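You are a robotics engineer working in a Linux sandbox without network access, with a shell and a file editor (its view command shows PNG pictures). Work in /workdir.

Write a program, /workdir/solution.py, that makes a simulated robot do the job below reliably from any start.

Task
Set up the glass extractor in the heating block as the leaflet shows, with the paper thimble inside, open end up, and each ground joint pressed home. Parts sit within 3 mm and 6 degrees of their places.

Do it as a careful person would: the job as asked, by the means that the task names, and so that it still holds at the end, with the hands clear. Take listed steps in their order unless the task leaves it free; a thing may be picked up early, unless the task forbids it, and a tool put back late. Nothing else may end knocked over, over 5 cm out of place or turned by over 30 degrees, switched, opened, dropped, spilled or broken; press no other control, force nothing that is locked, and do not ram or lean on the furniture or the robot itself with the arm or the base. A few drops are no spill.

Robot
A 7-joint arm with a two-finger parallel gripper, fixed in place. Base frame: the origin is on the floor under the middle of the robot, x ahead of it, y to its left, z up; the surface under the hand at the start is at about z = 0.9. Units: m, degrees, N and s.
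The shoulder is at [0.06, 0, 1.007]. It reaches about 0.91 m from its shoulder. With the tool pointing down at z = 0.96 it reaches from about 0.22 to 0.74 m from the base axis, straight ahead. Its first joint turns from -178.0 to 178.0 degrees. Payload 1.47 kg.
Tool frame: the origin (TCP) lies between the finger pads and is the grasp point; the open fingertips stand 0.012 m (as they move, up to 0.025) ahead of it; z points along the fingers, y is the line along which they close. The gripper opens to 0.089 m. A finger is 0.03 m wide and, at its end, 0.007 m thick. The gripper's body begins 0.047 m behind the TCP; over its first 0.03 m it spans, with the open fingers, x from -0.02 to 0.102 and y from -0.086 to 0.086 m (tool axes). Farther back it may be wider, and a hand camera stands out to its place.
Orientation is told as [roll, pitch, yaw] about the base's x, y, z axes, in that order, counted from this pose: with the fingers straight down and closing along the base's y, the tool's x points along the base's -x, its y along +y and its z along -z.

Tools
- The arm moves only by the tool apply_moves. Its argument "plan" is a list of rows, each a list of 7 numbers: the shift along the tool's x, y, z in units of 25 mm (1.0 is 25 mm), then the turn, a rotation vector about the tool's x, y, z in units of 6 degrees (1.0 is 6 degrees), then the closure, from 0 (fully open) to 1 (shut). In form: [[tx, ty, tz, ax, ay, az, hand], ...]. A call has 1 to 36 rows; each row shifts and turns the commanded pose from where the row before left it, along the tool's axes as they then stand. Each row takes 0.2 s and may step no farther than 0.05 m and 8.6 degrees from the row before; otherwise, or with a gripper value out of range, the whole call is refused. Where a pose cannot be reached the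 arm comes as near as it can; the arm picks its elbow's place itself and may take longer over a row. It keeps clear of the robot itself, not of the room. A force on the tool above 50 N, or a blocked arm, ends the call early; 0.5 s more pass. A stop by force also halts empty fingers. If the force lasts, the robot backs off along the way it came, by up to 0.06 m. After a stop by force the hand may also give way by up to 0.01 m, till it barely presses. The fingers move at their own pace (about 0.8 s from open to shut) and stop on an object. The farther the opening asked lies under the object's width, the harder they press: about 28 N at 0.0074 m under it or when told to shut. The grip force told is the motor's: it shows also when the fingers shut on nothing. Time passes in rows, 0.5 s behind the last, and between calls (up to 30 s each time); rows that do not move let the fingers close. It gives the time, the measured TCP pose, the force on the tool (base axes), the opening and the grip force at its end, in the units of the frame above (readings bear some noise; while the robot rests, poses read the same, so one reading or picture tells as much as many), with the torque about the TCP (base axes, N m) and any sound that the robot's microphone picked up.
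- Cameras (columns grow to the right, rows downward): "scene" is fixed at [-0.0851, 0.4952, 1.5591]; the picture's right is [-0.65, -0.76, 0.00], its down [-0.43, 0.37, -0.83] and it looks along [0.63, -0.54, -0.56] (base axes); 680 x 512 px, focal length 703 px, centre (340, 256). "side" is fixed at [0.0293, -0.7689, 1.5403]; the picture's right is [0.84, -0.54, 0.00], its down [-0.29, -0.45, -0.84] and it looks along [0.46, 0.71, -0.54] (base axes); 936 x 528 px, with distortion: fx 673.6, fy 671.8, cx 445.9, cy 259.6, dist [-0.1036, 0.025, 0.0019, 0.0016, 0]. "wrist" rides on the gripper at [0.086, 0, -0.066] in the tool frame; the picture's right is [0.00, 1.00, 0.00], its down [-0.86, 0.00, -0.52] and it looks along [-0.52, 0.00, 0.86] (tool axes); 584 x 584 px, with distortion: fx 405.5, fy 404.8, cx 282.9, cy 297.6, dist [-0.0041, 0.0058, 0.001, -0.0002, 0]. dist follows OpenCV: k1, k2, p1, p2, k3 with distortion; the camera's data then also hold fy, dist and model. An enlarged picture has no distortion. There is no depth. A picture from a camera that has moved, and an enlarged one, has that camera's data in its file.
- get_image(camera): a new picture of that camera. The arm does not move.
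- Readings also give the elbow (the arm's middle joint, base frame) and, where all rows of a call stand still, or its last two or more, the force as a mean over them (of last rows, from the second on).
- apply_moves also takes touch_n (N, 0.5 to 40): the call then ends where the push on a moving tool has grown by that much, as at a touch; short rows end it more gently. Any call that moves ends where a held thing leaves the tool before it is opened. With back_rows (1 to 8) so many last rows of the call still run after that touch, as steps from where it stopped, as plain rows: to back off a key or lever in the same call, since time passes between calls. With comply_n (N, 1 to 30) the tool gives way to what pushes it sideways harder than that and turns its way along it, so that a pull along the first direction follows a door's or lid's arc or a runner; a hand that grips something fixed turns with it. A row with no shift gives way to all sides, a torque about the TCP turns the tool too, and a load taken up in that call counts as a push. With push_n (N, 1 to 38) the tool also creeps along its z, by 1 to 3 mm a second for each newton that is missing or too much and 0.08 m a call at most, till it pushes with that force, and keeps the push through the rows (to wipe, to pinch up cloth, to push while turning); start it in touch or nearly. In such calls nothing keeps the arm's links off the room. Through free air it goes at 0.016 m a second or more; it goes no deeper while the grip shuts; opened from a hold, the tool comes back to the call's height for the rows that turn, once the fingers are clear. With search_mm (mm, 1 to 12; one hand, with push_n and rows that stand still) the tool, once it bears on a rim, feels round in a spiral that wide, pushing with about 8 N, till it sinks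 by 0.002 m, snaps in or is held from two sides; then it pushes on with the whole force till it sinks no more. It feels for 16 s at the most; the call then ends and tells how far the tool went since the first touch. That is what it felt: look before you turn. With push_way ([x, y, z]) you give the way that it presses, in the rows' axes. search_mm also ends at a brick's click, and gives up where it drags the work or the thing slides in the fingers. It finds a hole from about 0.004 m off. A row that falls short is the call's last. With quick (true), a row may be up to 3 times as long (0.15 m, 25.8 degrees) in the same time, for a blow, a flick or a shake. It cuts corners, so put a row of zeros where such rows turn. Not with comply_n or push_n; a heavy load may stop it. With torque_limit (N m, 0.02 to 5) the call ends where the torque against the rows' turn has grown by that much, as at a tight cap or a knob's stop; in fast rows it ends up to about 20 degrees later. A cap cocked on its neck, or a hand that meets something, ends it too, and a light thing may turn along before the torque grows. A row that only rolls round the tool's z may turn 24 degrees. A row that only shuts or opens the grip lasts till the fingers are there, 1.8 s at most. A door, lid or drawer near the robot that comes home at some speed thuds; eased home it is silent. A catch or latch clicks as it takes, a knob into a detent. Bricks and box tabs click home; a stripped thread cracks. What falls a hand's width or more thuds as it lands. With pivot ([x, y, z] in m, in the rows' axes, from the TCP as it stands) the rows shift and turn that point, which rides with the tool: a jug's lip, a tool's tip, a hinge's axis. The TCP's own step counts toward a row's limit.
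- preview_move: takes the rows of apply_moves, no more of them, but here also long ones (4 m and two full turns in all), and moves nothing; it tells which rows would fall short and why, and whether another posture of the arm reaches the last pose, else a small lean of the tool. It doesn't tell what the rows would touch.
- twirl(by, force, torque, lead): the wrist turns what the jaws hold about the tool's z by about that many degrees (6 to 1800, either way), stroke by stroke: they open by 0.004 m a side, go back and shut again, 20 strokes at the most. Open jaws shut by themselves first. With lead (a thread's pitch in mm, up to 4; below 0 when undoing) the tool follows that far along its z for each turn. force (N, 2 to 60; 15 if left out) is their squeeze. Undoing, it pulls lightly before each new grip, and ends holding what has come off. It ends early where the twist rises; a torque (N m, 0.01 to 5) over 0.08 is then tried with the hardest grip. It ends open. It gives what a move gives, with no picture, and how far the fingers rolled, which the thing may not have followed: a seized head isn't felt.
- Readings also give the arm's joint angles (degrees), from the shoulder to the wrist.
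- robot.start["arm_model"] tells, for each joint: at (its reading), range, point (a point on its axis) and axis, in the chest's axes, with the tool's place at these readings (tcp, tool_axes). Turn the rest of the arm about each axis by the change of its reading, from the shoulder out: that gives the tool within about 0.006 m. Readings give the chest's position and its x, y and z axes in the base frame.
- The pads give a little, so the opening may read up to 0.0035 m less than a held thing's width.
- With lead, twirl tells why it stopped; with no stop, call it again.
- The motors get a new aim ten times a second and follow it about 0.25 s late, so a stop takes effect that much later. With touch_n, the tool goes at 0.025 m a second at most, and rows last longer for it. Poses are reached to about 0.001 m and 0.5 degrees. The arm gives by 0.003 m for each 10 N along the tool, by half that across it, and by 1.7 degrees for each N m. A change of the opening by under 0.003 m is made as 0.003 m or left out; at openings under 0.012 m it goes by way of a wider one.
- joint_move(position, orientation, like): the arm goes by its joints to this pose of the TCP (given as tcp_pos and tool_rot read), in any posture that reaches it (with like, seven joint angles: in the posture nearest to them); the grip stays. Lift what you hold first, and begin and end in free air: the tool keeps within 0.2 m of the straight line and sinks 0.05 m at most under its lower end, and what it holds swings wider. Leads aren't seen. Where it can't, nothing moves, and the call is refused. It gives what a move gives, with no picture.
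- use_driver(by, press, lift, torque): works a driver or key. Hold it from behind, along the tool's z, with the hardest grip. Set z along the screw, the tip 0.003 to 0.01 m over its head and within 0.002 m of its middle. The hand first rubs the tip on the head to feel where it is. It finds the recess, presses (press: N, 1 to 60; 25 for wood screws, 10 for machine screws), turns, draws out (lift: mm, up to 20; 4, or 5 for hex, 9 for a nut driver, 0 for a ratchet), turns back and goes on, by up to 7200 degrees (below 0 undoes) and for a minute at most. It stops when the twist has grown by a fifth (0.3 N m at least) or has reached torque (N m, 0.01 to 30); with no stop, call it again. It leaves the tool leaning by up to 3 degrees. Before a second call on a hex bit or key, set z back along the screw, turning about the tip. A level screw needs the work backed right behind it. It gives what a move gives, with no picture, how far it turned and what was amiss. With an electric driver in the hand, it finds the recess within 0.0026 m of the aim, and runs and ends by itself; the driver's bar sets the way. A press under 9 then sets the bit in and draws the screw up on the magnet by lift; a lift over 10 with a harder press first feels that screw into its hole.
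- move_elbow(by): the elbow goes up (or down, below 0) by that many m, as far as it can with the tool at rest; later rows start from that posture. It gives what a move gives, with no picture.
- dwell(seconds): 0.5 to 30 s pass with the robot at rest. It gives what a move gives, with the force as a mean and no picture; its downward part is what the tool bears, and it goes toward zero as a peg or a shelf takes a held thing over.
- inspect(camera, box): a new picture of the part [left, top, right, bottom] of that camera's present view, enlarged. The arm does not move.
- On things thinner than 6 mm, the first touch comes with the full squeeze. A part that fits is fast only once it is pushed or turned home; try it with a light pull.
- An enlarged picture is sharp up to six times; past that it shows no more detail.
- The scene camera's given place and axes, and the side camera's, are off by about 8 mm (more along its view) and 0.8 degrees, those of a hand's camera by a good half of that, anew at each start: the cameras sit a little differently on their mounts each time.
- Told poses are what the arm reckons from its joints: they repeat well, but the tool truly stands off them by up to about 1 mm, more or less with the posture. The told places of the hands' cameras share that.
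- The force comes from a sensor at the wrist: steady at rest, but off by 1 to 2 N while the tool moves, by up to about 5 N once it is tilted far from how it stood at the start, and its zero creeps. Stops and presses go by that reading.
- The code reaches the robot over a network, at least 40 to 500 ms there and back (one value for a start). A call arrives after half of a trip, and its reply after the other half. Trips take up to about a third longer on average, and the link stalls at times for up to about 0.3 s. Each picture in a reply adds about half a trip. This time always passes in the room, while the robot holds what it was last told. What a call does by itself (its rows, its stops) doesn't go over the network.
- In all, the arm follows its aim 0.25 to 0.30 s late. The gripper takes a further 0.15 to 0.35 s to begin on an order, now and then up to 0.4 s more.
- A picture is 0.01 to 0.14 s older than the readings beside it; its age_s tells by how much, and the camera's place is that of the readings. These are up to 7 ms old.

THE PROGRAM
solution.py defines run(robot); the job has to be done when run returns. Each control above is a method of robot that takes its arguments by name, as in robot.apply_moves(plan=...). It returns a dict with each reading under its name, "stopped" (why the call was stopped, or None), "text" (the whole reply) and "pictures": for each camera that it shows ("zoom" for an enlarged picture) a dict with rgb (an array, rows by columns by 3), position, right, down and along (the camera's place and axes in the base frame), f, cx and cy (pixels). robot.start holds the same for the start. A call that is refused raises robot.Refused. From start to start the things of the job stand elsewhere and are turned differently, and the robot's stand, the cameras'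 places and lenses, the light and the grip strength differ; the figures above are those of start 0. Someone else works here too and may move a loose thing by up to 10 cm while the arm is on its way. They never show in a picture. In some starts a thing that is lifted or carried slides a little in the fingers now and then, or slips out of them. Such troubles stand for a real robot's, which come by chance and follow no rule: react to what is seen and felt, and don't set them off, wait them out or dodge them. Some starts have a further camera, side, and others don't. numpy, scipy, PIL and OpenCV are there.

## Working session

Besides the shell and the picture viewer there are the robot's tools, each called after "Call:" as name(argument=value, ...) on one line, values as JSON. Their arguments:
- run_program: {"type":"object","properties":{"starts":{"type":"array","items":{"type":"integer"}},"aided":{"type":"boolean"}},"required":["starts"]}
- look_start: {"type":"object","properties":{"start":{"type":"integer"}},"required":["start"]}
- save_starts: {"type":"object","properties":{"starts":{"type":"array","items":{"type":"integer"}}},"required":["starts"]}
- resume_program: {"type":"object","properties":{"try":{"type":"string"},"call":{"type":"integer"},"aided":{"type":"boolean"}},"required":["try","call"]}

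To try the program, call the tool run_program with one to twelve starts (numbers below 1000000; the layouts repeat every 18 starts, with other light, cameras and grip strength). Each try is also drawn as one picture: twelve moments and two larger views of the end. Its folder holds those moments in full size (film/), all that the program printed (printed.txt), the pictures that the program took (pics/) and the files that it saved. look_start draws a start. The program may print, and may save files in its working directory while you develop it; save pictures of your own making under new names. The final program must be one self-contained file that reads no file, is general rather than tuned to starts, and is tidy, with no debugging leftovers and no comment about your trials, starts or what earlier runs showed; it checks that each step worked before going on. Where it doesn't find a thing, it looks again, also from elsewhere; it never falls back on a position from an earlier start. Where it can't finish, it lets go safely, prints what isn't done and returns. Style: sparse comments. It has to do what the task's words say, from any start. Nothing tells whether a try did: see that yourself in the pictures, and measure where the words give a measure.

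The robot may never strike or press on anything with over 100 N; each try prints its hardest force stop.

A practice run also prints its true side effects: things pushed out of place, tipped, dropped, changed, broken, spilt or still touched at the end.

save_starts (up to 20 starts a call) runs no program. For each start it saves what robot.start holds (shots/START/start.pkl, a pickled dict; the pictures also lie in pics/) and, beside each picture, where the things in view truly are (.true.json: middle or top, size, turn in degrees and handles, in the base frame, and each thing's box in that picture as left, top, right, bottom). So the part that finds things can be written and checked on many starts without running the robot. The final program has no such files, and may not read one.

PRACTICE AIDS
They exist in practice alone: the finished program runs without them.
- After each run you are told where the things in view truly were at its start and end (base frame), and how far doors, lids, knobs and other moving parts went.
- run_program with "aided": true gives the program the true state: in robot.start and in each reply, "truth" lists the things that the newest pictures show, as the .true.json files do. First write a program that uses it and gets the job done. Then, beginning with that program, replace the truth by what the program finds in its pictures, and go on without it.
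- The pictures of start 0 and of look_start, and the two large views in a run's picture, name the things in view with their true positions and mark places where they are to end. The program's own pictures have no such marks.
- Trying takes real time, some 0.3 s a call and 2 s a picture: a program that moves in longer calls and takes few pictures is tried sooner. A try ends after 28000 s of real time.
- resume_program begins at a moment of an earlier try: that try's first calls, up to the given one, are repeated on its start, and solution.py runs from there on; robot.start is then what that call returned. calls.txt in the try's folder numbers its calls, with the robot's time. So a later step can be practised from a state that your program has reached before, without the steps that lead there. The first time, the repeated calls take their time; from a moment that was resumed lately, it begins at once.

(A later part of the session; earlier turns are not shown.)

View /workdir/runs/037_start81/film.png

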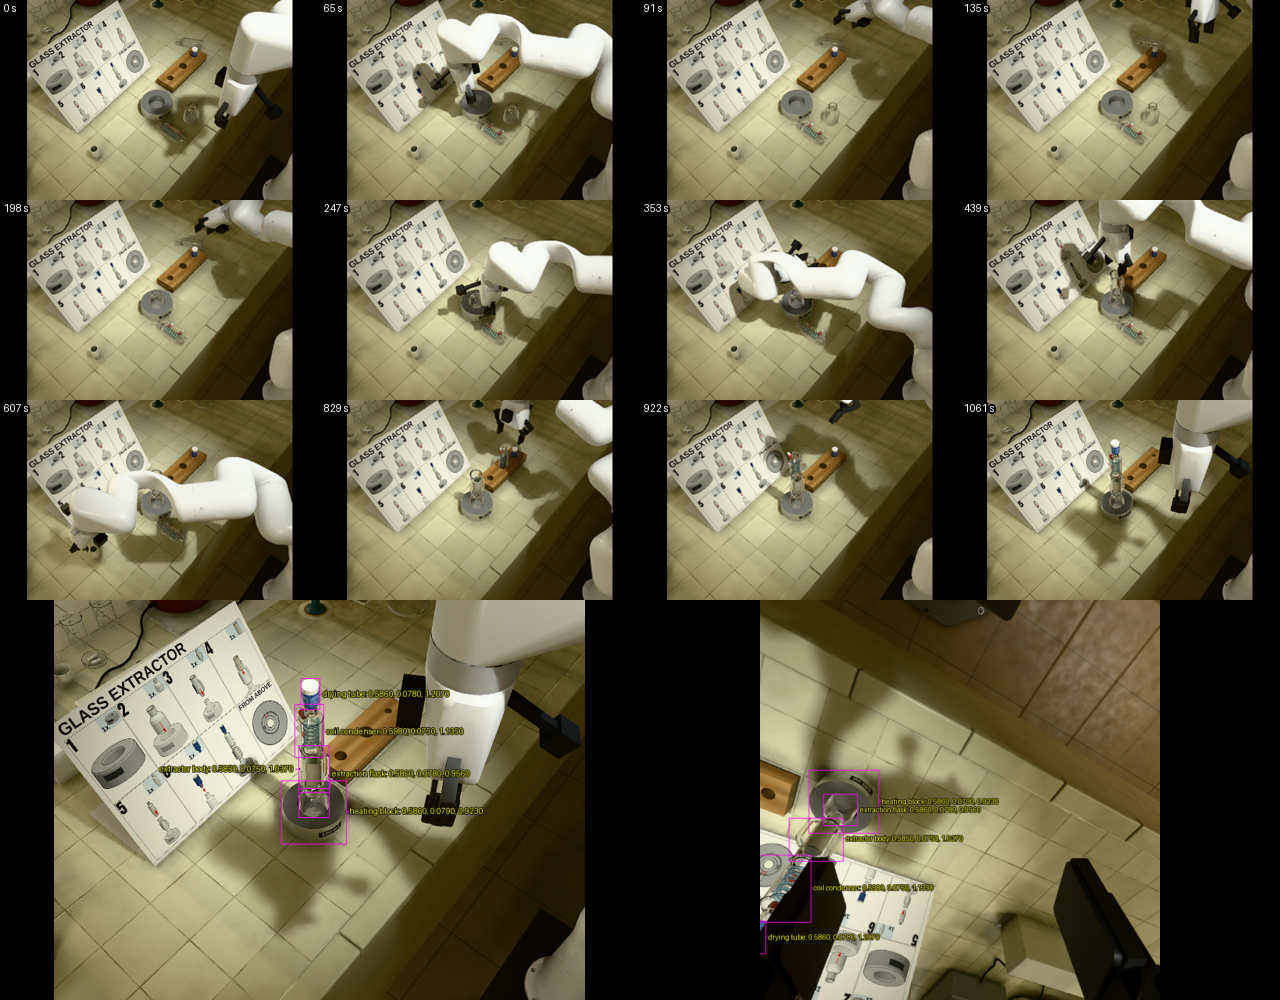

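```bash
cd /workdir; sed -n 520,1100p solution.py
```

```text
        self.lens = View(robot.start['pictures'][name])
        self.barrel = robot.start['pictures'][name].get('dist', [0])[0]
        self.error, self.table_colour = np.eye(4), None

    def picture(self, at, half, hidden):
        """The part of the camera's view round a pixel, enlarged."""
        half = np.clip(half, self.lens.size / 12, self.lens.size / 2)
        at = np.clip(at, half, self.lens.size - half)
        time.sleep(0.15)
        box = [int(side) for side in (*(at - half), *(at + half))]
        zoom = self.robot.inspect(camera=self.name, box=box)['pictures']['zoom']
        return View(zoom, self.error, self.table_colour, hidden, 0.0006 if self.name == 'wrist' else 0.001)

    def picture_of(self, centre, span, hidden):
        self.lens.camera = self.lens.told @ self.error
        off = self.lens.project(centre) - self.lens.centre
        at = self.lens.centre + off * (1 + self.barrel * min(off @ off / self.lens.f ** 2, 1))
        return self.picture(at, span * self.lens.scale(centre) * self.lens.size / self.lens.size.min(), hidden)


def support(shape, poses, views, tolerance, every=1):
    """Mean evidence over the views that show the thing."""
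    score, seen = np.zeros((2, len(poses)))
    centres = middle(shape, poses)
    for view in views:
        slack = 0.5 * shape.span * view.scale(centres.mean(0))
        inside = np.flatnonzero((np.abs(view.project(centres) - view.size / 2) < view.size / 2 + slack).all(1))
        for batch in np.array_split(inside, len(inside) // 600 + 1) if len(inside) else ():
            evidence, share = view.evidence(shape, poses[batch], tolerance * view.scale(centres[inside].mean(0)), every)
            score[batch] += evidence
            seen[batch] += share
    return score / np.maximum(seen, 0.85) ** 0.8 * min(len(views), 2) ** -0.2


def middle(shape, T):
    return placed(T, shape.middle)[..., 0, :]


def best_apart(shape, poses, scores, count, apart):
    marks = np.c_[middle(shape, poses), 0.03 * poses[:, :3, 2], 0.015 * poses[:, :3, 0] * (not isinstance(shape, Part))]
    order, chosen = np.argsort(-scores)[:count * 60], []
    while len(order) and len(chosen) < count:
        chosen.append(order[0])
        order = order[np.linalg.norm(marks[order] - marks[order[0]], axis=1) > apart]
    return poses[chosen], scores[chosen]


def climb(shape, poses, views, tolerances, tries=60, ways=None):
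    """Random hill climbing from each pose."""
    ways = [liberty(shape, T) if ways is None else ways for T in poses]
    for tolerance in tolerances:
        twists = np.array([RANDOM.normal(size=(tries, len(w))) @ w for w in ways]) * tolerance / MM
        twists *= np.r_[0, RANDOM.uniform(0.2, 1.2, tries - 1)][:, None]
        trials = twisted(np.repeat(poses, tries, 0), twists.reshape(-1, 6), np.repeat(middle(shape, poses), tries, 0))
        scores = support(shape, trials, views, tolerance).reshape(-1, tries)
        poses = trials.reshape(-1, tries, 4, 4)[np.arange(len(poses)), scores.argmax(1)]
    return poses, scores.max(1)

Fit = namedtuple('Fit', 'poses scores views mount')


def fit(things, views, widths=(2, 1.4, 1, 0.7, 0.5, 0.5), mount=None, height_doubt=0.0):
    """Least squares on the edges of (shape, pose, freedom) triples.

    With mount, the camera's mounting error is fitted too, and with height_doubt a common height of the things.
    """
    ends = np.cumsum([0] + [len(ways) for _, _, ways in things])
    common = ends[-1] + 3 * len(views)
    x = np.zeros(common + 7)
    mount_doubt = np.array([0.007] * 3 + [0.012] * 3)
    cameras, views = [view.camera for view in views], [copy.copy(view) for view in views]

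    def poses():
        return [shifted(twisted(T, x[a:b] @ ways, middle(shape, T)), UP * x[-1] * height_doubt)
                for (shape, T, ways), a, b in zip(things, ends, ends[1:])]

    def correction():
        return twisted(np.eye(4), x[common:-1] * mount_doubt, 0)

    for width in np.repeat(widths, 2) * MM:
        normal, right = np.eye(len(x)), -x
        for k, view in enumerate(views):
            own = slice(ends[-1] + 3 * k, ends[-1] + 3 * k + 3)
            view.camera = shifted(cameras[k] @ correction(), x[own] * view.doubt)
            for (shape, _, ways), T, a, b in zip(things, poses(), ends, ends[1:]):
                points, way, offset, weight = view.offsets(shape, T, width)
                rows = np.zeros((len(points), len(x)))
                rows[:, a:b] = np.c_[way, np.cross(points - middle(shape, T), way)] @ ways.T
                rows[:, own] = -way * view.doubt
                if mount is not None:
                    seen = way @ view.camera[:3, :3]
                    rows[:, common:-1] = -np.c_[seen, np.cross(local(view.camera, points), seen)] * mount_doubt
                    rows[:, -1] = way[:, 2] * height_doubt
                weight = weight / (1 + (offset / width) ** 2) / (width + 0.0003) ** 2
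                normal, right = normal + rows.T @ (rows * weight[:, None]), right + rows.T @ (weight * offset)
        x = x + np.linalg.solve(normal, right)
    scores = [support(shape, T[None], views, 0.5 * MM)[0] for (shape, _, _), T in zip(things, poses())]
    return Fit(poses(), scores, views, None if mount is None else mount @ correction())


class Arm:
    """The arm's joints; postures and poses come in batches."""

    def __init__(self, start):
        model = start['arm_model']
        chest = np.array(start['chest axes'])
        self.points = np.array(model['point']) @ chest + start['chest position']
        self.axes = unit(np.array(model['axis']) @ chest)
        to_zero = self.links(-np.radians([model['at']]))
        self.points, self.axes = (a[0] for a in self.joints(to_zero))
        self.tool = to_zero[0, 6] @ tool_pose(start)
        self.low, self.high = np.radians(model['range']).T + [[0.1], [-0.1]]
        # A straight elbow or wrist is singular, and near that a joint move may end in quite another posture.
        self.low[[1, 3, 5]] = np.radians([-60, 44, 22])

    def links(self, q):
        cross = np.cross(np.eye(3), self.axes[:, None])
        turn = np.eye(3) + np.sin(q)[..., None, None] * cross + (1 - np.cos(q))[..., None, None] * (cross @ cross)
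        links = np.tile(np.eye(4), (len(q), 7, 1, 1))
        links[..., :3, :3] = turn
        links[..., :3, 3] = self.points - np.einsum('njab,jb->nja', turn, self.points)
        for j in range(1, 7):
            links[:, j] = links[:, j - 1] @ links[:, j]
        return links

    def joints(self, links):
        points, axes = (np.einsum('njab,jb->nja', links[..., :3, :3], each) for each in (self.points, self.axes))
        return points + links[..., :3, 3], axes

    def tool_at(self, q):
        return self.links(q)[:, 6] @ self.tool

    def solve(self, goals, q, steps=25):
        """The postures next to q that give these tool poses, and whether they do."""
        q, miss = np.clip(q, self.low, self.high), np.ones(len(q))
        busy = np.arange(len(q))
        for _ in range(steps):
            links = self.links(q[busy])
            (points, axes), now = self.joints(links), links[:, 6] @ self.tool
            turn = np.einsum('nab,nb->na', now[:, :3, :3], turn_between(now, goals[busy]))
            error = np.c_[goals[busy, :3, 3] - now[:, :3, 3], 0.3 * turn]
            miss[busy] = np.linalg.norm(error, axis=1)
            jacobian = np.concatenate([np.cross(axes, now[:, None, :3, 3] - points), 0.3 * axes], 2)
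            ease = np.tile([1, 1, 0.6, 1, 1, 1, 1], (len(busy), 1))
            for _ in range(2):
                eased = jacobian * ease[..., None]
                damped = eased.transpose(0, 2, 1) @ eased + 3e-4 * np.eye(6)
                step = ease * (eased @ np.linalg.solve(damped, error[..., None]))[..., 0]
                ease = ease * np.where(step > 0, q[busy] < self.high, q[busy] > self.low)
            step *= 0.4 / np.maximum(np.abs(step).max(1, keepdims=True), 0.4)
            q[busy] = np.clip(q[busy] + step, self.low, self.high)
            busy = busy[miss[busy] > 0.0005]
            if not len(busy):
                break
        return q, miss < 0.001

    def postures(self, goals):
        """Postures for these tool poses, each with the index of its pose."""
        wrist = goals[:, :3, 3] - 0.25 * goals[:, :3, 2] - self.points[0]
        index = np.flatnonzero(np.linalg.norm(wrist, axis=1) < 0.73)
        if not len(index):
            return np.zeros((0, 7)), index
        wrist = wrist[index]
        bend = np.arccos(np.clip(np.linalg.norm(wrist, axis=1) / 0.66, 0, 0.95))
        q = np.zeros((len(index), 7))
        q[:, 0], q[:, 1], q[:, 3] = azimuth(wrist), np.arccos(unit(wrist)[:, 2]) - bend - 0.2, 0.4 + 2 * bend
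        basis = frame(0.0, self.axes[4], np.cross(self.axes[5], self.axes[4]))[:3, :3]
        rest = self.links(q)[:, 3, :3, :3].transpose(0, 2, 1) @ goals[index, :3, :3] @ self.tool[:3, :3].T
        q[:, 4:] = Rotation.from_matrix(basis.T @ rest @ basis).as_euler('ZYZ')
        q, found = self.solve(goals[index], q)
        return q[found], index[found]

    def strain(self, q):
        """Grows as a posture gets awkward."""
        room = np.minimum(q - self.low, self.high - q)
        return 0.4 * np.abs(q[:, 2]) + 0.15 * q[:, 4] ** 2 + 2.5 * np.maximum(0.3 - room, 0).sum(1)

    def bulk(self, q):
        """Tool poses, spheres round the forearm and the wrist, and the rods that the hand has to keep clear of."""
        links = self.links(q)
        points, axes = self.joints(links)
        shoulder, elbow, wrist = points[:, 0], points[:, 3], points[:, 4]
        centres = ([wrist - back * axes[:, 4] for back in np.linspace(0.06, 0.34, 6)]
                   + [elbow, points[:, 6], wrist + 0.04 * axes[:, 5], wrist - 0.04 * axes[:, 5]])
        rods = [(shoulder - 0.3 * UP, shoulder, 0.1), (shoulder, elbow, 0.08), (centres[5], wrist, 0.05)]
        return links[:, 6] @ self.tool, np.stack(centres, 1), rods


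def tips_ahead(opening):
    return np.sqrt(0.055 ** 2 - (opening / 2 - 0.009) ** 2) - 0.030


FINGER = np.array([(x, y, 0, 0) for x, y in zip(*grid(np.linspace(-15, 15, 5), [0, 7]))]
                  + [(x, 0, -back, 0) for x, back in zip(*grid([-15, 15], [7, 14, 21, 28, 36, 45]))]
                  + [(x, r, -back, r)
                     for back, r, count in ((5, 5, 4), (13, 7, 3), (23, 8.5, 3), (35, 10, 2), (52, 15, 1))
                     for x in np.linspace(r - 15, 15 - r, count)]) * MM
FINGER_OUTLINE = np.array([(x, y, z) for x in (-15, 16)
                           for y, z in ((-0.3, 0.5), (7, 0.5), (13, -12), (25, -55), (0, -55))]) * MM
PALM = np.array([(0, -25, -88, 24), (0, 0, -88, 24), (0, 25, -88, 24), (0, 0, -122, 46), (0, 0, -160, 52),
                 (0, 0, -205, 56), (-45, 0, -130, 36), (92, 0, -77, 28), (72, 0, -102, 18), (55, 0, -122, 18)]) * MM


def hand(opening):
    """Spheres (x, y, z, radius) that fill the hand, in the tool frame: one finger, the other, then the rest."""
    half = opening / 2
    finger = np.vstack([FINGER + [0, half, tips_ahead(opening), 0], (0, half + 0.024, -0.06, 0.02),
                        (0, half / 2 + 0.032, -0.085, 0.022), (0, half / 2 + 0.016, -0.05, 0.008)])
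    return np.vstack([finger, finger * [1, -1, 1, 1], PALM])


def loaded(part, in_hand, width):
    return np.vstack([hand(width), np.c_[placed(in_hand, part.skin), np.zeros(len(part.skin))]])


class Bench:
    """Where the things are thought to be, and (as ghosts) where a lost one may be as well."""
    REACH = 0.86

    def __init__(self, arm, level, poses):
        self.arm, self.level, self.poses, self.ghosts = arm, level, poses, []

    def gaps(self, points, without=()):
        """Distances to the nearest thing, exact up to some centimetres."""
        height = points[..., 2] - self.level
        gap = np.minimum(height, np.maximum(self.REACH - np.hypot(points[..., 0], points[..., 1]), height - 0.45))
        for shape, T in [*self.poses.items(), *self.ghosts]:
            if shape not in without:
                near = ((points - middle(shape, T)) ** 2).sum(-1) < (shape.span + 0.08) ** 2
                gap[near] = np.minimum(gap[near], shape.distance(local(T, points[near])))
        return gap

    def room(self, poses, spheres, without=()):
        return (self.gaps(placed(poses, spheres[..., :3]), without) - spheres[..., 3]).min(-1)

    def arm_room(self, q):
        tool, centres, rods = self.arm.bulk(q)
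        spheres = hand(OPEN)
        spheres = spheres[(spheres[:, 3] > 0.006) & (spheres[:, 2] > -0.14)]
        own = [(rod_gap(placed(tool, spheres[:, :3]), a[:, None], b[:, None]) - spheres[:, 3]).min(1) - radius
               for a, b, radius in rods]
        return np.min([self.gaps(centres).min(1) - 0.065, *own], 0)

    def route(self, start, goal, load, carried=None):
        """Postures to pass so that the load's spheres touch nothing, and a carried axis leans no more than it must."""
        ends = np.array([start, goal])
        rise = np.r_[np.linspace(0, 0.25, 11), RANDOM.uniform(0, 0.3, 69)]
        spread = 0.002 * np.maximum(np.arange(80) - 10, 0)
        shift = (RANDOM.normal(size=(80, 2, 3)) * spread[:, None, None]).clip(-0.25, 0.25)
        tools = self.arm.tool_at(ends)
        height = tools[:, 2, 3]
        shift[..., 2] = np.maximum(shift[..., 2] + height.min() + rise[:, None] * 1.5 - height, 0)
        vias = self.arm.solve(shifted(tools, shift).reshape(-1, 4, 4), np.tile(ends, (80, 1)), 12)[0].reshape(80, 2, 7)
        vias[0] = ends
        for via in vias:
            corners = np.vstack([start, via, goal])
            corners = corners[np.r_[True, np.abs(np.diff(corners, axis=0)).max(1) > 0.02]]
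            corners = np.vstack([corners[:max(len(corners) - 1, 1)], goal])
            path = subdivided(corners, 0.03)
            tools = self.arm.tool_at(path)
            room = np.minimum(self.room(tools, load), self.arm_room(path) + 0.015)
            gone = np.linalg.norm(tools[:, None, :3, 3] - tools[[0, -1], :3, 3], axis=2)
            need = np.minimum((room[[0, -1]] - 0.002 + 0.15 * gone).min(1), 0.018)
            lean = np.zeros(2) if carried is None else np.arccos(np.clip(tools[:, 2, :3] @ carried, -1, 1))
            if (room >= need).all() and lean.max() < lean[[0, -1]].max() * 1.3 + 0.3:
                return corners
        return None


def subdivided(corners, step):
    legs = [np.linspace(a, b, int(np.abs((b - a) / step).max()) + 2)[1:] for a, b in zip(corners, corners[1:])]
    return np.vstack([corners[0], *legs])


STRIDES = np.array([0.9, 0.6, 0.9, 0.7, 1.1, 0.9, 2.2])


class Worker:
    """Moves the arm among the known things and takes pictures."""

    def __init__(self, robot):
        self.robot, self.reading = robot, robot.start
        self.arm = Arm(robot.start)
        self.bench = Bench(self.arm, 0.9, {})
        self.wrist, self.fixed = Camera(robot, 'wrist'), []
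        self.mount = np.linalg.inv(self.tool) @ self.wrist.lens.told
        self.opening, self.held, self.in_hand, self.held_width = OPEN, None, None, 0.0
< truncated lines 289-311 >
...idth = part, self.reading['grip_width']
                raise Trouble(f'the {part.name} slid in the fingers')
            last = self.tool @ self.in_hand
            self.bench.ghosts += [(part, T) for T in self.ends if np.linalg.norm((T - last)[:2, 3]) < 0.06]
            raise Trouble(f'the {part.name} slipped out of the fingers')
        return self.reading

    def rows(self, plan, **options):
        closure = 1 - self.opening / OPEN
        return self.call('apply_moves', plan=[[*map(float, row), float(closure)] for row in plan], **options)

    def set_opening(self, opening):
        if opening != self.opening:
            self.opening = opening
            self.rows(np.zeros((3, 6)))
        return self.reading['grip_width']

    def slide(self, goal, step=0.02, **options):
        """Moves the tool in a straight line and tells whether it got there."""
        start = self.tool
        shift, turn = local(start, goal[:3, 3]), turn_between(start, goal)
        count = int(min(max(np.linalg.norm(shift) / step, np.linalg.norm(turn) / 0.1), 35)) + 1
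        shifts = Rotation.from_rotvec(np.outer(np.arange(count), turn / count)).inv().apply(shift / count)
        self.rows(np.c_[shifts / 0.025, np.tile(np.degrees(turn) / 6 / count, (count, 1))], **options)
        return np.linalg.norm(self.tool[:3, 3] - goal[:3, 3]) < 0.0025

    def travel(self, goal, posture):
        """Goes to a tool pose round everything that is known, and tells whether it got there."""
        for stride in (1, 0.35):
            path = self.bench.route(self.posture, posture, self.load(), self.in_hand[:3, 2] if self.held else None)
            if path is None:
                return False
            path = subdivided(path, stride * STRIDES)[1:]
            with suppress(self.robot.Refused):
                if all(self.swing(T, q) for q, T in zip(path, [*self.arm.tool_at(path)[:-1], goal])):
                    return True
        return False

    def swing(self, goal, posture):
        self.call('joint_move', position=goal[:3, 3].tolist(), orientation=tool_angles(goal),
                  like=np.degrees(posture).tolist())
        if self.reading['stopped']:
            raise Trouble('the arm was stopped on its way')
        return np.abs(self.posture - posture).max() < 0.5

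    def fingers(self):
        outline = FINGER_OUTLINE + [0, self.reading['grip_width'] / 2, tips_ahead(self.reading['grip_width'])]
        return [placed(self.tool, outline * [1, side, 1]) for side in (1, -1)]

    def picture_of(self, centre, span):
        self.wrist.lens.told = self.tool @ self.mount
        return self.wrist.picture_of(centre, span, self.fingers())

    def picture_from(self, camera, centre, span):
        """A picture by a fixed camera, without what the arm hides in it."""
        _, centres, rods = self.arm.bulk(self.posture[None])
        spheres = hand(self.reading['grip_width'])
        spheres = spheres[spheres[:, 3] > 0.012]
        spheres = np.vstack([np.c_[placed(self.tool, spheres[:, :3]), spheres[:, 3]],
                             np.c_[centres[0], np.full(len(centres[0]), 0.055)],
                             *(np.c_[np.linspace(a[0], b[0], 8), np.full(8, 0.07)] for a, b, _ in rods[:2])])
        eye = camera.lens.told
        spheres = spheres[local(eye, spheres[:, :3])[:, 2] < local(eye, centre)[2] + 0.02]
        ring = heading(circle(10)) @ eye[:3, :3].T
        return camera.picture_of(centre, span, self.fingers() + [s[:3] + s[3] * ring for s in spheres])

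    def tiles(self):
        size = self.wrist.lens.size
        return [self.wrist.picture(size * at, size / 4, self.fingers()) for at in product((0.25, 0.75), repeat=2)]

    def go_to_see(self, cameras, costs):
        """Takes the hand camera to the handiest of these poses and gives its index, or None."""
        goals = cameras @ np.linalg.inv(self.mount)
        free = np.flatnonzero(np.isfinite(costs))
        free = free[(self.bench.room(goals[free], self.load()) > 0.02) & (goals[free, 2, 3] > self.bench.level + 0.11)]
        q, index = self.arm.postures(goals[free])
        index = free[index]
        if len(q):
            costs = costs[index] + self.arm.strain(q) + 0.25 * np.abs(q - self.posture) @ [1, 1, 1, 1, 0.8, 0.8, 0.4]
            costs[self.bench.arm_room(q) < 0.005] = np.inf
            for k in np.argsort(costs)[:8]:
                if np.isfinite(costs[k]) and self.travel(goals[index[k]], q[k]):
                    return index[k]
        return None

    def close_ups(self, shape, T, dips, margin=0.025):
        """Pictures of a thing from several sides, looking down by about so many degrees."""
        centre, span = middle(shape, T), shape.span + margin
        way, down, roll, distance = grid(circle(12), np.radians([25, 40, 52, 64, 76, 88]), circle(4),
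                                         0.11 + span * np.array([1.1, 1.6]))
        sight = heading(way) * np.cos(down)[:, None] - np.outer(np.sin(down), UP)
        right = Rotation.from_rotvec(sight * roll[:, None]).apply(heading(way + np.pi / 2))
        cameras = frame(centre - sight * distance[:, None], sight, right)
        marks = placed(T, shape.middle * [[0.4], [1], [2]])
        rays = marks[:, None] - sight[:, None, None] * np.linspace(0.01, 0.2, 14)[:, None]
        others = [s for s in self.bench.poses if s is shape or self.bench.poses[s][2, 3] < T[2, 3] - 0.005 and s.glass]
        hidden = (self.bench.gaps(rays, others).min(2) < 0.004).sum(1)
        costs = 1.5 * hidden + 4 * distance
        views = []
        for dip in dips:
            k = self.go_to_see(cameras, costs + np.abs(np.degrees(down) - dip) / (20 if dip < 90 else 4))
            if k is None:
                break
            views.append(self.picture_of(centre, span))
            apart = np.degrees(np.arccos(np.clip(sight @ sight[k], -1, 1)))
            costs = np.where(apart < 20, np.inf, costs + np.maximum(55 - apart, 0) ** 2 / 400)
        return views

    def park(self):
        """Lifts the hand well clear of everything."""
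        way, out, high = grid(azimuth(self.tool[:3, 3]) + np.radians([0, -20, 20]), [0.36, 0.42], [0.36, 0.42])
        places = heading(way) * out[:, None] + np.outer(self.bench.level + high, UP)
        self.go_to_see(frame(places, -UP, -heading(way)) @ self.mount, -20 * high)

    def overview(self, sweep=0):
        """Pictures from straight above, in an arc round the place that the scene camera looks at."""
        shoulder = self.arm.points[0] * [1, 1, 0]
        ahead = azimuth(View(self.robot.start['pictures']['scene']).aim_at(self.bench.level) - shoulder)
        ways = ahead + np.radians([-52, -26, 0, 26, 52] if sweep % 2 else [-36, -12, 12, 36])
        out, high, roll = grid(np.array([0.53, 0.5, 0.46, 0.4]), [0.43, 0.47, 0.51], np.radians([-90, -75, -105]))
        costs = 20 * (high + np.abs(out - (0.53, 0.46, 0.4)[sweep])) + np.abs(roll + np.pi / 2)
        views = []
        for way in ways if self.posture[0] < ahead else ways[::-1]:
            places = shoulder + np.outer(out, heading(way)) + np.outer(self.bench.level + high, UP)
            self.go_to_see(frame(places, -UP, heading(way + roll)), costs)
            views += self.tiles()
        return views

Sighting = namedtuple('Sighting', 'sureness pose views')
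SURE_SCORES = {BLOCK: 0.3, HOLDER: 0.5, FLASK: 0.22, BODY: 0.39, THIMBLE: 0.33, CONDENSER: 0.48, TUBE: 0.27,
               FLASK.fallen: 0.34, THIMBLE.fallen: 0.35, TUBE.fallen: 0.5}
# Guesses per square metre, and how far (mm) one may be off to be still of use.
SEARCHES = {BLOCK: (2e4, 6), HOLDER: (1e5, 7), LEAFLET: (1e5, 8), BODY: (5e5, 3), CONDENSER: (2e5, 4),
            FLASK.fallen: (5e5, 3)}


def upright(T):
    return T[..., 2, 2] > 0.98


def liberty(shape, T):
    """Ways in which a thing that rests so may be off, scaled to about 1 mm."""
    if not isinstance(shape, Part):
        return freedom(np.eye(3)[:2] * MM, [UP * 1.3 * MM / shape.span])
    axis = T[:3, 2]
    if T[2, 2] > 0.9999:
        return freedom(np.eye(3)[:2] * MM)
    across = unit(np.cross(axis, UP))
    return freedom([1.5 * MM * axis, MM * across, 0.25 * MM * UP], [0.025 * np.cross(axis, across), 0.008 * across])


def standing(spots):
    return frame(spots, UP, heading(RANDOM.uniform(0, 2 * np.pi, len(spots))))


def lying(part, spots, pitch=0.0):
    """Poses with random turns whose middle is one radius above each spot."""
    turn, roll = RANDOM.uniform(0, 2 * np.pi, (2, len(spots)))
    axis = heading(turn) * np.cos(pitch + 0 * turn)[:, None] + np.outer(np.sin(pitch + 0 * turn), UP)
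    side = Rotation.from_rotvec(axis * roll[:, None]).apply(heading(turn + np.pi / 2))
    return frame(spots + UP * (part.radius - MM) - axis * part.length / 2, axis, side)


def rolled(poses, count):
    return (poses[:, None] @ frame(0.0, UP, heading(circle(count)))).reshape(-1, 4, 4)


def search(shape, poses, views, tolerance, count=4):
    """The best few of many guesses, each improved, with their scores."""
    poses, _ = best_apart(shape, poses, support(shape, poses, views, tolerance, 3), 40 * count, 2 * tolerance)
    poses, scores = climb(shape, poses, views, tolerance * np.array([0.9, 0.6]), 30)
    poses, _ = best_apart(shape, poses, scores, 4 * count, 2 * tolerance)
    if isinstance(shape, Part):
        ends = twisted(poses, np.c_[0 * poses[:, :3, 3], np.pi * poses[:, :3, 0]], middle(shape, poses))
        poses = climb(shape, np.vstack([poses, ends[ends[:, 2, 2] > -0.9]]), views, tolerance * np.array([0.9, 0.6]))[0]
    poses, scores = climb(shape, poses, views, tolerance * np.array([0.6, 0.45, 0.35, 0.3]))
    return best_apart(shape, poses, scores, count, 2 * tolerance)


def best_roll(part, T, views, level):
    """The pose turned about its axis so that the part's rods are where the pictures show them."""
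    poses = rolled(T[None], 720)
    scores = support(part.pointer if upright(T) else part.arms, poses, views, 0.5 * MM)
    scores = sum(np.roll(scores, k) for k in range(-2, 3)) / 5
    scores -= 60 * np.maximum(level - 0.003 - placed(poses, part.skin)[..., 2].min(1), 0)
    return poses[scores.argmax()], scores.max()


def label_turn(T, views):
    """The block's turn as told by the dark label on its wall, and how plainly that label is seen."""
    out = heading(circle(720))
    wall = T[:3, 3] + BLOCK.radius * out + np.arange(14.5, 41)[:, None, None] * MM * UP
    dark, seen = np.zeros((2, len(out)))
    for view in views:
        grey = np.log(view.sample(view.project(wall)).mean(2) + 3)
        contrast = np.minimum(grey[:3].mean(0), grey[-3:].mean(0)) - np.percentile(grey[6:21], 20, axis=0)
        facing = (unit(view.camera[:3, 3] - wall[13]) * out).sum(1)
        weight = np.maximum(facing - 0.12, 0) * view.shows(wall[0]) * view.shows(wall[-1])
        dark, seen = dark + weight * (np.clip(contrast / 0.5, 0, 1) - 0.5), seen + weight
    window = (np.arange(len(out))[:, None] + np.arange(-48, 49)) % len(out)
    match = (dark / (seen + 0.02))[window].mean(1)
    best = match.argmax()
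    return azimuth(out[best]) + np.pi / 2, 2 * match[best]


class Finder(Worker):
    """Finds the things and keeps their poses up to date."""

    def __init__(self, robot):
        super().__init__(robot)
        self.backdrop = []

    def spots(self, centres, reach, density):
        low, high = np.min(centres, 0) - reach, np.max(centres, 0) + reach
        spots = RANDOM.uniform(low, high, (int(density * np.prod((high - low)[:2])), 3))
        spots[:, 2] = self.bench.level
        return spots[np.abs(np.hypot(spots[:, 0], spots[:, 1]) - 0.58) < 0.32]

    def seat(self, part):
        base, height, _ = SEATS[part]
        return shifted(frame(self.bench.poses[base][:3, 3], UP, self.bench.poses[BLOCK][:3, 0]), UP * height)

    def hole(self, part):
        return self.bench.poses[HOLDER] @ frame(HOLES[part])

    def resting(self, part, poses):
        """Those poses in which the part sinks into nothing and is borne on both sides of its middle."""
        gaps = self.bench.gaps(placed(poses, part.spine[:, :3]), PARTS) - part.spine[:, 3]
        lower, upper, least = gaps[:, :6].min(1), gaps[:, 5:].min(1), gaps.min(1)
        borne = (np.maximum(lower, upper) < 0.008) | (poses[:, 2, 2] == 0) & (least < 0.003)
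        return poses[np.where(upright(poses), upper > -0.006, (least > -0.008) & borne)]

    def guesses(self, shape, spots, anyhow):
        """Poses in which a thing may rest at these spots: its usual ones, or all."""
        if shape is LEAFLET:
            return frame(spots, UP, heading(azimuth(spots) - np.pi / 2 + RANDOM.uniform(-0.8, 0.8, len(spots))))
        if shape not in PARTS:
            return standing(spots)
        poses = [lying(shape, spots) if shape.rods else standing(spots)]
        if anyhow:
            gaps = self.bench.gaps(spots + UP * 0.04, PARTS)
            near = np.repeat(spots[gaps < 0.035], 4, 0)
            leaning = lying(shape, near, RANDOM.uniform(-1.1, 1.1, len(near)))
            raised = np.abs(leaning[:, 2, 2]) * (shape.length / 2 - 0.4 * shape.radius)
            leaning[:, 2, 3] += raised - RANDOM.uniform(0, 0.01, len(near))
            on_top = lying(shape, spots[gaps < 0.01] + UP * 2 * HOLDER.HALF[2])
            poses += [leaning, on_top, standing(spots[::8]) if shape.rods else lying(shape, spots)]
        poses = [self.resting(shape, kind) for kind in poses]
        places = [self.hole(shape)] if shape in HOLES else []
        places += [self.seat(shape)] if SEATS[shape][0] in self.bench.poses else []
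        for T in places:
            if np.linalg.norm((spots - T[:3, 3])[:, :2], axis=1).min() < 0.02:
                poses.append(standing(T[:3, 3] + RANDOM.normal(size=(200, 3)) * [0.002, 0.002, 0]))
        return np.vstack(poses)

    def candidates(self, shape, views, anyhow=False):
        model = shape.fallen if anyhow else shape
        density, tolerance = SEARCHES.get(model, (1e5, 3))
        bare = [shape] + [BLOCK, HOLDER] * (anyhow or shape is TUBE) + [BODY] * (not anyhow)
        for view in views:
            view.cover_only([placed(T, other.skin) for other, T in self.bench.poses.items() if other not in bare])
            view.forget(self.backdrop if shape in PARTS else [], self.bench.level)
        spots = self.spots([view.camera[:3, 3] for view in views], 0.3, density)
        batches = (self.guesses(shape, batch, anyhow) for batch in np.array_split(spots, len(spots) // 20000 + 1))
        poses = np.vstack([batch[np.argsort(-support(model, batch, views, tolerance * MM, 3))[:1500]]
                           for batch in batches])
        poses, scores = search(model, poses, views, tolerance * MM, 6)
        if shape is HOLDER:
            poses, scores = climb(shape, rolled(poses, 2), views, np.array([4, 3, 2]) * MM)
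        return best_apart(shape, poses, scores, 4, 0.065 if shape.rods else 0.02)

    def nearby(self, shape, T, views):
```

```bash
cd /workdir; ls runs/037_start81; head -c 900 runs/037_start81/calls.txt; echo; for s in 74 75 76 77 78 79 80 81 82 83 84 85; do echo "== $s: $(grep -c -i 'thud' runs/037_start$s/calls.txt) thud"; grep -n -i "left\|slip\|thud\|blocked\|force" runs/037_start$s/calls.txt | cut -c1-200 | head -8; done
```

```text
calls.txt
film
film.png
pics
printed.txt
solution.py
1 2.4 s joint_move
2 4.9 s joint_move
3 5.4 s inspect
4 6.2 s inspect
5 7.0 s inspect
6 7.7 s inspect
7 10.3 s joint_move
8 10.8 s inspect
9 11.6 s inspect
10 12.4 s inspect
11 13.2 s inspect
12 15.0 s joint_move
13 15.6 s inspect
14 16.3 s inspect
15 17.0 s inspect
16 17.8 s inspect
17 20.4 s joint_move
18 20.9 s inspect
19 21.6 s inspect
20 22.4 s inspect
21 23.2 s inspect
22 57.6 s joint_move
23 58.2 s inspect
24 61.2 s joint_move
25 61.8 s inspect
26 64.7 s joint_move
27 65.3 s inspect
28 68.4 s joint_move
29 68.9 s inspect
30 72.2 s joint_move
31 72.8 s inspect
32 76.2 s joint_move
33 79.3 s joint_move
34 79.8 s inspect
35 82.5 s joint_move
36 83.0 s inspect
37 85.2 s joint_move
38 87.1 s joint_move
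39 87.7 s inspect
40 90.6 s joint_move
41 93.2 s joint_move
42 95.0 s joint_move
43 97.0 s joint_move
44 97.5 s inspect
45 99.7 s joint_move
46 100.3 s inspect
47 103.8 s joint_move
48 1
== 74: 0 thud
== 75: 0 thud
== 76: 0 thud
== 77: 0 thud
== 78: 0 thud
== 79: 0 thud
== 80: 0 thud
== 81: 0 thud
== 82: 0 thud
== 83: 0 thud
== 84: 0 thud
== 85: 0 thud
```

```bash
cd /workdir; sed -n 800,835p solution.py; echo ......; sed -n 1100,1400p solution.py
```

```text
    def __init__(self, robot):
        self.robot, self.reading = robot, robot.start
        self.arm = Arm(robot.start)
        self.bench = Bench(self.arm, 0.9, {})
        self.wrist, self.fixed = Camera(robot, 'wrist'), []
        self.mount = np.linalg.inv(self.tool) @ self.wrist.lens.told
        self.opening, self.held, self.in_hand, self.held_width = OPEN, None, None, 0.0
        self.snaps, self.ends = 0, []

    @property
    def tool(self):
        return tool_pose(self.reading)

    @property
    def posture(self):
        return np.radians(self.reading['joint angles'])

    def load(self):
        return loaded(self.held, self.in_hand, self.held_width) if self.held else hand(self.opening)

    def call(self, control, **arguments):
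        self.reading = getattr(self.robot, control)(**arguments)
        heard = self.reading['text'].partition('heard:')[2].partition('\n')[0]
        self.snaps = max(self.snaps + heard.count('snap') - heard.count('pop'), 0)
        narrower = self.reading['grip_width'] < self.held_width - 0.003
        if self.held and (narrower or 'left the tool' in self.reading['text']):
            part, self.held = self.held, None
            self.call('dwell', seconds=1.5)
            if self.reading['grip_width'] > 0.008 and self.reading['grip_force'] > 4:
                self.held, self.held_width = part, self.reading['grip_width']
                raise Trouble(f'the {part.name} slid in the fingers')
            last = self.tool @ self.in_hand
            self.bench.ghosts += [(part, T) for T in self.ends if np.linalg.norm((T - last)[:2, 3]) < 0.06]
            raise Trouble(f'the {part.name} slipped out of the fingers')
        return self.reading

......
    def nearby(self, shape, T, views):
        """The few poses near T that these pictures show best, each with the model that holds for it."""
        if shape not in PARTS:
            return [(shape, climb(shape, T[None], views, np.array([6, 4, 3, 2]) * MM)[0][0])]
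        near = climb(shape, np.tile(T, (30, 1, 1)), views, [3 * MM], 2)[0]
        spots = self.spots([middle(shape, T)], 0.025, 5e6 if shape.rods and not upright(T) else 2e6)
        poses = np.vstack([near, self.guesses(shape, spots, not shape.rods or abs(T[2, 2]) > 0.1)])
        kinds = {shape: poses} if shape.rods else {shape: poses[upright(poses)], shape.fallen: poses[~upright(poses)]}
        return [(model, pose) for model, poses in kinds.items() if len(poses)
                for pose in search(model, poses, views, 3 * MM)[0]]

    def gauge(self, shape, T, views):
        """The pose near T that these close pictures show best, and how surely."""
        results = []
        for model, pose in self.nearby(shape, T, views):
            # Glints lead to the body, but any glass has them, so they are no proof of it.
            thing = model.colourless() if shape is BODY else model, pose, 3 * liberty(shape, pose)
            (pose,), (score,), aligned, _ = fit([thing], views, (1.4, 1, 0.7, 0.5, 0.5))
            pose, rods = best_roll(shape, pose, aligned, self.bench.level) if shape.rods else (pose, 0)
            results.append((pose, (score + 0.4 * rods) / SURE_SCORES[model]))
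        return max(results, key=lambda result: result[1])

    def examine(self, shape, T):
        """Looks closely for a thing near T; a sureness of 1 leaves no doubt that it is there."""
        for _ in range(3):
            if shape is THIMBLE and T[2, 3] > self.bench.level + 0.08:
                dips = [90]
            else:
                dips = [52, 52, 52, 88] if upright(T) and shape.rods else [52, 52] if shape is TUBE else [65, 65]
            self.bench.poses[shape] = T
            views = self.close_ups(shape, T, dips)
            del self.bench.poses[shape]
            if len(views) < min(len(dips), 2):
                break
            guess, (T, sureness) = T, self.gauge(shape, T, views)
            if np.linalg.norm(middle(shape, T) - middle(shape, guess)) < 0.02:
                return Sighting(sureness, T, views)
            if sureness < 0.6:
                break
        return Sighting(0.0, T, [])

    def hunt(self, shape, views):
        found = [self.candidates(shape, views, anyhow) for anyhow in ([False, True] if shape in PARTS else [False])]
        poses, scores = best_apart(shape, *(np.concatenate(each) for each in zip(*found)), 6, 0.02)
        return poses[scores > 0.1]

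    def leads(self, shape):
        """Where a thing may be: first where it was last seen or put, then all over the bench."""
        yield from [T for other, T in self.bench.ghosts if other is shape]
        for sweep in range(3):
            yield from self.hunt(shape, self.overview(sweep))

    def locate(self, shape):
        self.set_opening(OPEN)
        if shape in self.bench.poses:
            self.bench.ghosts.insert(0, (shape, self.bench.poses.pop(shape)))
        best = Sighting(0.0, None, [])
        for T in self.leads(shape):
            best = max(best, self.examine(shape, T), key=lambda sighting: sighting.sureness)
            if best.sureness >= 1:
                break
        if best.sureness < 0.7:
            raise Trouble(f'the {shape.name} is nowhere to be seen')
        self.bench.poses[shape] = best.pose
        self.bench.ghosts = [ghost for ghost in self.bench.ghosts if ghost[0] is not shape]
        if shape is BLOCK:
            self.read_label(best.views)

    def calibrate(self, shapes, views, widths):
        things = [(shape, self.bench.poses[shape], 10 * liberty(shape, self.bench.poses[shape])) for shape in shapes]
        found = fit(things, views, widths, self.wrist.error, 0.002)
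        self.wrist.error, self.bench.level = found.mount, found.poses[0][2, 3]
        self.bench.poses.update(zip(shapes, found.poses))
        for view in views:
            view.camera = view.told @ found.mount

    def align(self, camera):
        """Finds how a fixed camera truly stands, from the large things, and tells whether that worked."""
        things = [(shape, self.bench.poses[shape], np.zeros((0, 6))) for shape in (BLOCK, HOLDER, LEAFLET)]
        spots = self.spots([middle(shape, T) for shape, T, _ in things], 0.1, 1e4)
        u, v = camera.lens.project(spots[camera.lens.shows(spots)]).astype(int).T
        camera.table_colour = np.median(camera.lens.logarithm()[v, u], 0)
        views = [self.picture_from(camera, middle(shape, T), 0.8 * shape.span + 0.04) for shape, T, _ in things]
        shifts = np.c_[(*grid(*[np.arange(-42, 43, 2) * MM] * 2),)] @ camera.lens.told[:3, :2].T
        scores = sum(support(shape, shifted(T, shifts), [view], 3 * MM) for (shape, T, _), view in zip(things, views))
        for view in views:
            view.camera, view.doubt = shifted(view.camera, -shifts[scores.argmax()]), 0.0
        rough = np.linalg.inv(views[0].told) @ views[0].camera
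        _, scores, _, camera.error = fit(things, views, (5, 4, 3, 2, 1.4, 1, 0.7, 0.7), rough)
        return np.median(scores) > 0.3

    def read_label(self, views):
        T = self.bench.poses[BLOCK]
        for dip in (35, 45, None):
            turn, plain = label_turn(T, views)
            if plain > 0.6:
                self.bench.poses[BLOCK] = frame(T[:3, 3], UP, heading(turn))
                return
            if dip:
                views = views + self.close_ups(BLOCK, T, [dip] * 4)
        raise Trouble('the label on the block cannot be read')

    def first_look(self):
        """Finds everything roughly, and how the hand camera sits on its mount; gives the overview."""
        self.bench.poses, self.bench.ghosts = {}, []
        for sweep in range(3):
            views = self.overview(sweep)
            self.wrist.table_colour = np.median([view.table_colour for view in views], 0)
            for view in views:
                view.table_colour = self.wrist.table_colour
            for shape in (BLOCK, HOLDER, LEAFLET):
                poses, scores = self.candidates(shape, views)
                if scores[0] > 0.25:
                    self.bench.poses[shape] = poses[0]
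            if len(self.bench.poses) == 3:
                break
        else:
            raise Trouble('the block, the holder or the leaflet is nowhere to be seen')
        for view in views:
            view.cover_only([])
        self.calibrate([BLOCK, HOLDER, LEAFLET], views, (6, 4, 3, 2, 1.4, 1))
        self.bench.poses[TUBE] = self.hole(TUBE)
        for part in (CONDENSER, FLASK, THIMBLE, BODY):
            poses, scores = self.candidates(part, views)
            self.bench.poses[part] = poses[0]
        for view in views:
            view.cover_only([])
        close = self.close_ups(BLOCK, self.bench.poses[BLOCK], [52] * 4)
        self.calibrate([BLOCK, HOLDER], views + close, (3, 2, 1.4, 1, 0.7, 0.5, 0.5))
        self.read_label(close)
        return views

    def survey(self):
        views = self.first_look()
        for shape in (HOLDER, BODY, CONDENSER, THIMBLE, TUBE):
            self.locate(shape)
        for view in views:
            view.cover_only([placed(self.bench.poses[part], part.skin) for part in PARTS])
        self.backdrop = views
        self.park()
        cameras = [Camera(self.robot, name) for name in self.robot.start['pictures'] if name != 'wrist']
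        self.fixed = [camera for camera in cameras if self.align(camera)]


def contact(part, in_hand, width):
    """How much (mm) of the part's axis lies between the pads, for each of its poses in the tool frame."""
    axis = placed(in_hand, np.outer(np.arange(0, part.length, MM), UP))
    behind_tips = tips_ahead(np.reshape(width, (-1, 1))) - axis[..., 2]
    return ((np.abs(axis[..., 0]) < 0.014) & (np.abs(behind_tips - 0.018) < 0.017)).sum(1)


def side_grips(part, T):
    """Tool poses in the part's frame, with the part's width there and how poor each hold is."""
    ways = circle(24) if upright(T) else np.radians(np.add(*grid([0, 180], [-30, -22, -15, -8, 0, 8, 15, 22, 30])))
    way, tilt, depth, zone = grid(azimuth(np.cross(UP, T[2, :3] + 1e-9)) + ways, np.radians(np.arange(-120, 121, 15)),
                                  [0.015] if upright(T) else [0.014, 0.01, 0.006], range(len(GRIPS[part])))
    edge, end, width, poor = np.array(GRIPS[part])[zone].T
    sin, cos = np.abs(np.sin(tilt)), np.abs(np.cos(tilt))
    beyond = depth - 0.015 * cos
    inward = heading(way + np.pi / 2) * np.where(tilt < 0, -1, 1)[:, None]
    z = inward * sin[:, None] - np.outer(end * np.cos(tilt), UP)
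    tips = np.outer(edge + end * 0.015 * sin, UP) + inward * beyond[:, None]
    poses = frame(tips - z * tips_ahead(width)[:, None], z, np.cross(heading(way), z))
    hold = contact(part, np.linalg.inv(poses), width)
    costs = 12 / np.clip(hold, 1, 20) + 0.3 * sin * upright(T) + 100 * (0.015 - depth) + 2 * (np.abs(tilt) > 1.6)
    costs += poor * (not upright(T)) + 0.5 * zone * upright(T)
    pad = np.c_[(*grid(np.linspace(-0.015, 0.015, 5), [0], np.linspace(-0.03, 0, 6)),)]
    pads = placed(poses, pad + np.c_[0 * width, width / 2, tips_ahead(width)][:, None])
    axis = placed(np.linalg.inv(poses), np.outer(np.linspace(0, part.length, 40), UP))
    in_palm = ((np.abs(axis[..., 0]) < 0.04) & (axis[..., 2] < -0.035)).any(1)
    keep = (hold > 4) & (part.distance(pads).min(1) > -0.0008) & ~in_palm & ((T @ poses)[:, 2, 2] < 0.05)
    return poses[keep], width[keep], costs[keep]


def end_grips(part, T):
    """Grips from end to end, for a short part that lies close along something."""
    tilt, aside, depth, way = grid(np.radians(np.arange(-45, 46, 15)), [-0.008, 0, 0.008], [0.007, 0.003], [-1, 1])
    z = heading(azimuth(-T[2, :3]) + tilt)
    x = np.cross(np.outer(way, UP), z)
    poses = frame(part.middle + x * aside[:, None] + z * (depth - tips_ahead(part.length))[:, None], z, x)
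    return poses, np.full(len(poses), part.length), 3 + 100 * (np.abs(aside) - depth)

# Poses to put a part in, with their costs, how deep it dips in there, and from how high it is let down.
Places = namedtuple('Places', 'goals costs depth rise')
Move = namedtuple('Move', 'part grip width opening goal depth rise over_part over_goal final cost')


class Planner(Finder):
    """Chooses grips and postures."""

    def __init__(self, robot):
        super().__init__(robot)
        self.origin, self.vacated = None, []

    def handling(self, tools, widths, play, rise, part):
        """For tool poses that are reached from above: the cost of each, and the posture up there."""
        keys = np.c_[tools.reshape(-1, 16), widths].round(4) + 0.0
        _, first, same = np.unique(keys, axis=0, return_index=True, return_inverse=True)
        tools, widths = tools[first], widths[first]
        room = np.full(len(tools), -1.0)
        for width in np.unique(widths):
            chosen = (widths == width) & (tools[:, 2, 2] < 0.05)
            spheres = np.vstack([hand(width), hand(width + 2 * play)])
            room[chosen] = np.min([self.bench.room(shifted(tools[chosen], UP * up), spheres, [part])
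                                   for up in (0, 0.02, rise)], 0)
        free = np.flatnonzero(room > 0.0015)
        low, index = self.arm.postures(tools[free])
        index = free[index]
        costs, postures = np.full(len(tools), np.inf), np.zeros((len(tools), 7))
        if len(index):
            high, found = self.arm.solve(shifted(tools[index], UP * rise), low)
            cost = np.maximum(self.arm.strain(low), self.arm.strain(high)) + 0.004 / np.minimum(room[index], 0.015)
            cramped = np.minimum(self.bench.arm_room(low), self.bench.arm_room(high)) < 0.003
            cost[~found | cramped | (np.abs(high - low).max(1) > 0.6)] = np.inf
            order = np.argsort(-cost)
            costs[index[order]], postures[index[order]] = cost[order], high[order]
        return costs[same.ravel()], postures[same.ravel()]

    def plan(self, part, places, final=False, grips=side_grips):
        """The best move that takes the part to one of these places, or None."""
        T, (goals, goal_costs, depth, rise) = self.bench.poses[part], places
        holds, widths, costs = grips(part, T)
        spheres = np.array([hand(width) for width in widths])
        sweep = np.vstack([np.outer([0, 0.02, 0.04], pose[2, :3]) for pose in (T, goals[0])])
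        own = (part.rod_distance(placed(holds, spheres[..., :3]) + sweep[:, None, None]) - spheres[..., 3]).min((0, 2))
        options = []
        for play, extra in ((0.008, 0), (0.003, 1.5)):
            taking, over_part = self.handling(T @ holds, widths, play, 0.05, part)
            usable = np.isfinite(taking) & (own > 0.001) & ~(upright(goals[0]) & (holds[:, 2, 3] < 0.025))
            best = np.argsort(np.where(usable, costs + taking, np.inf))[:min(usable.sum(), 300)]
            hold, goal = grid(best, np.arange(len(goals)))
            if len(hold):
                leaving, over_goal = self.handling(goals[goal] @ holds[hold], widths[hold], play, rise, part)
                swing = np.abs(over_goal - over_part[hold]).sum(1)
                total = extra + costs[hold] + taking[hold] + goal_costs[goal] + leaving + 0.15 * swing
                options += [Move(part, holds[h], widths[h], widths[h] + 2 * play, goals[goal[k]], depth, rise,
                                 over_part[h], over_goal[k], final, total[k])
                            for k in np.argsort(total)[:10] for h in [hold[k]] if np.isfinite(total[k])]
        others = Bench(self.arm, self.bench.level, dict(self.bench.poses))
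        del others.poses[part]
        for move in sorted(options, key=lambda move: move.cost):
            in_hand = np.linalg.inv(move.grip)
            load = loaded(part, in_hand, move.width)
            if others.route(move.over_part, move.over_goal, load, in_hand[:3, 2]) is not None:
                return move
        return None

    def free_spots(self, part, count):
        """Spots on the table between the things, with the most room round them, and how cramped each is."""
        corners = [middle(shape, T) for shape, T in self.bench.poses.items()] + [self.origin[:3, 3]] + self.vacated
        spots = RANDOM.dirichlet(np.full(len(corners), 0.3), 1000) @ np.array(corners)
        spots[:, 2] = self.bench.level
        ring = spots[:, None] + heading(circle(12)) * np.array([0.001, 0.035, 0.07])[:, None, None, None] + UP * 0.03
        room = self.bench.gaps(ring, [part]).min(2)
        costs = [300, 200, 100] @ (0.03 - room) + 10 * np.abs(np.linalg.norm(spots[:, :2], axis=1) - 0.5)
        spots, costs = best_apart(BLOCK, frame(spots), -costs, count, 0.05)
        return spots[:, :3, 3], -costs

    def seats(self, part):
        """The part's place on the stack; the thimble is let go above it, as deep in the body as the fingers allow."""
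        seat, (_, height, depth) = self.seat(part), SEATS[part]
        goals = seat[None] if part.rods else rolled(frame(seat[:3, 3], UP, self.bench.poses[part][:3, 0])[None], 24)
        if part is THIMBLE:
            heights = [BODY.length + 0.002 - grip[0] - height for grip in GRIPS[part][:2]]
            goals = np.vstack([shifted(goals, UP * above) for above in heights])
        costs = 150 * (goals[:, 2, 3] - goals[:, 2, 3].min())
        return Places(goals, costs, 0.02 if part is THIMBLE else depth, depth + 0.018)

    def stands(self, part, keenness=0.3):
        """Upright places in the holder or on the table, best turned as on the stack when seen from the robot."""
        spots, costs = (self.hole(part)[None, :3, 3], np.zeros(1)) if part in HOLES else self.free_spots(part, 3)
        block = self.bench.poses[BLOCK]
        spot, turn = grid(np.arange(len(spots)), wrap(circle(24)))
        alike = azimuth(block[:3, 0]) + azimuth(spots[spot]) - azimuth(block[:3, 3])
        goals = frame(spots[spot], UP, heading(alike + turn))
        return Places(goals, costs[spot] + np.abs(turn) * bool(part.rods) * keenness, 0.022 * (part in HOLES), 0.045)

    def beds(self, part, across):
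        """Free places to lie, best with the top towards the robot; across is the part's way that stays level."""
        spots, costs = self.free_spots(part, 5)
        spot, turn = grid(np.arange(len(spots)), wrap(circle(12)))
        axis = heading(azimuth(spots[spot]) + np.pi + turn)
        goals = frame(0.0, axis, np.cross(UP, axis)) @ frame(0.0, UP, across * [1, -1, 0] + 1e-9)
        goals[:, :3, 3] = spots[spot] - axis * part.length / 2
        goals[:, 2, 3] += self.bench.level - placed(goals, part.skin)[..., 2].min(1)
        return Places(goals, costs[spot] + 0.5 * np.abs(turn), 0.0, 0.05)

    def next_move(self, part):
        """Onto the stack if that can be done, else onto its feet, else into the open."""
        T = self.origin = self.bench.poses[part]
        level = np.cross(UP, T[:3, 2]) @ T[:3, :3]
        return (upright(T) and self.plan(part, self.seats(part), final=True)
                or self.plan(part, self.stands(part, 3 if upright(T) else 0.3))
                or self.plan(part, self.beds(part, level))
                or part in (THIMBLE, TUBE) and self.plan(part, self.beds(part, level), grips=end_grips))


class Job(Planner):
    def __init__(self, robot):
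        super().__init__(robot)
        self.surveyed, self.done, self.doubted = False, 0, []
```

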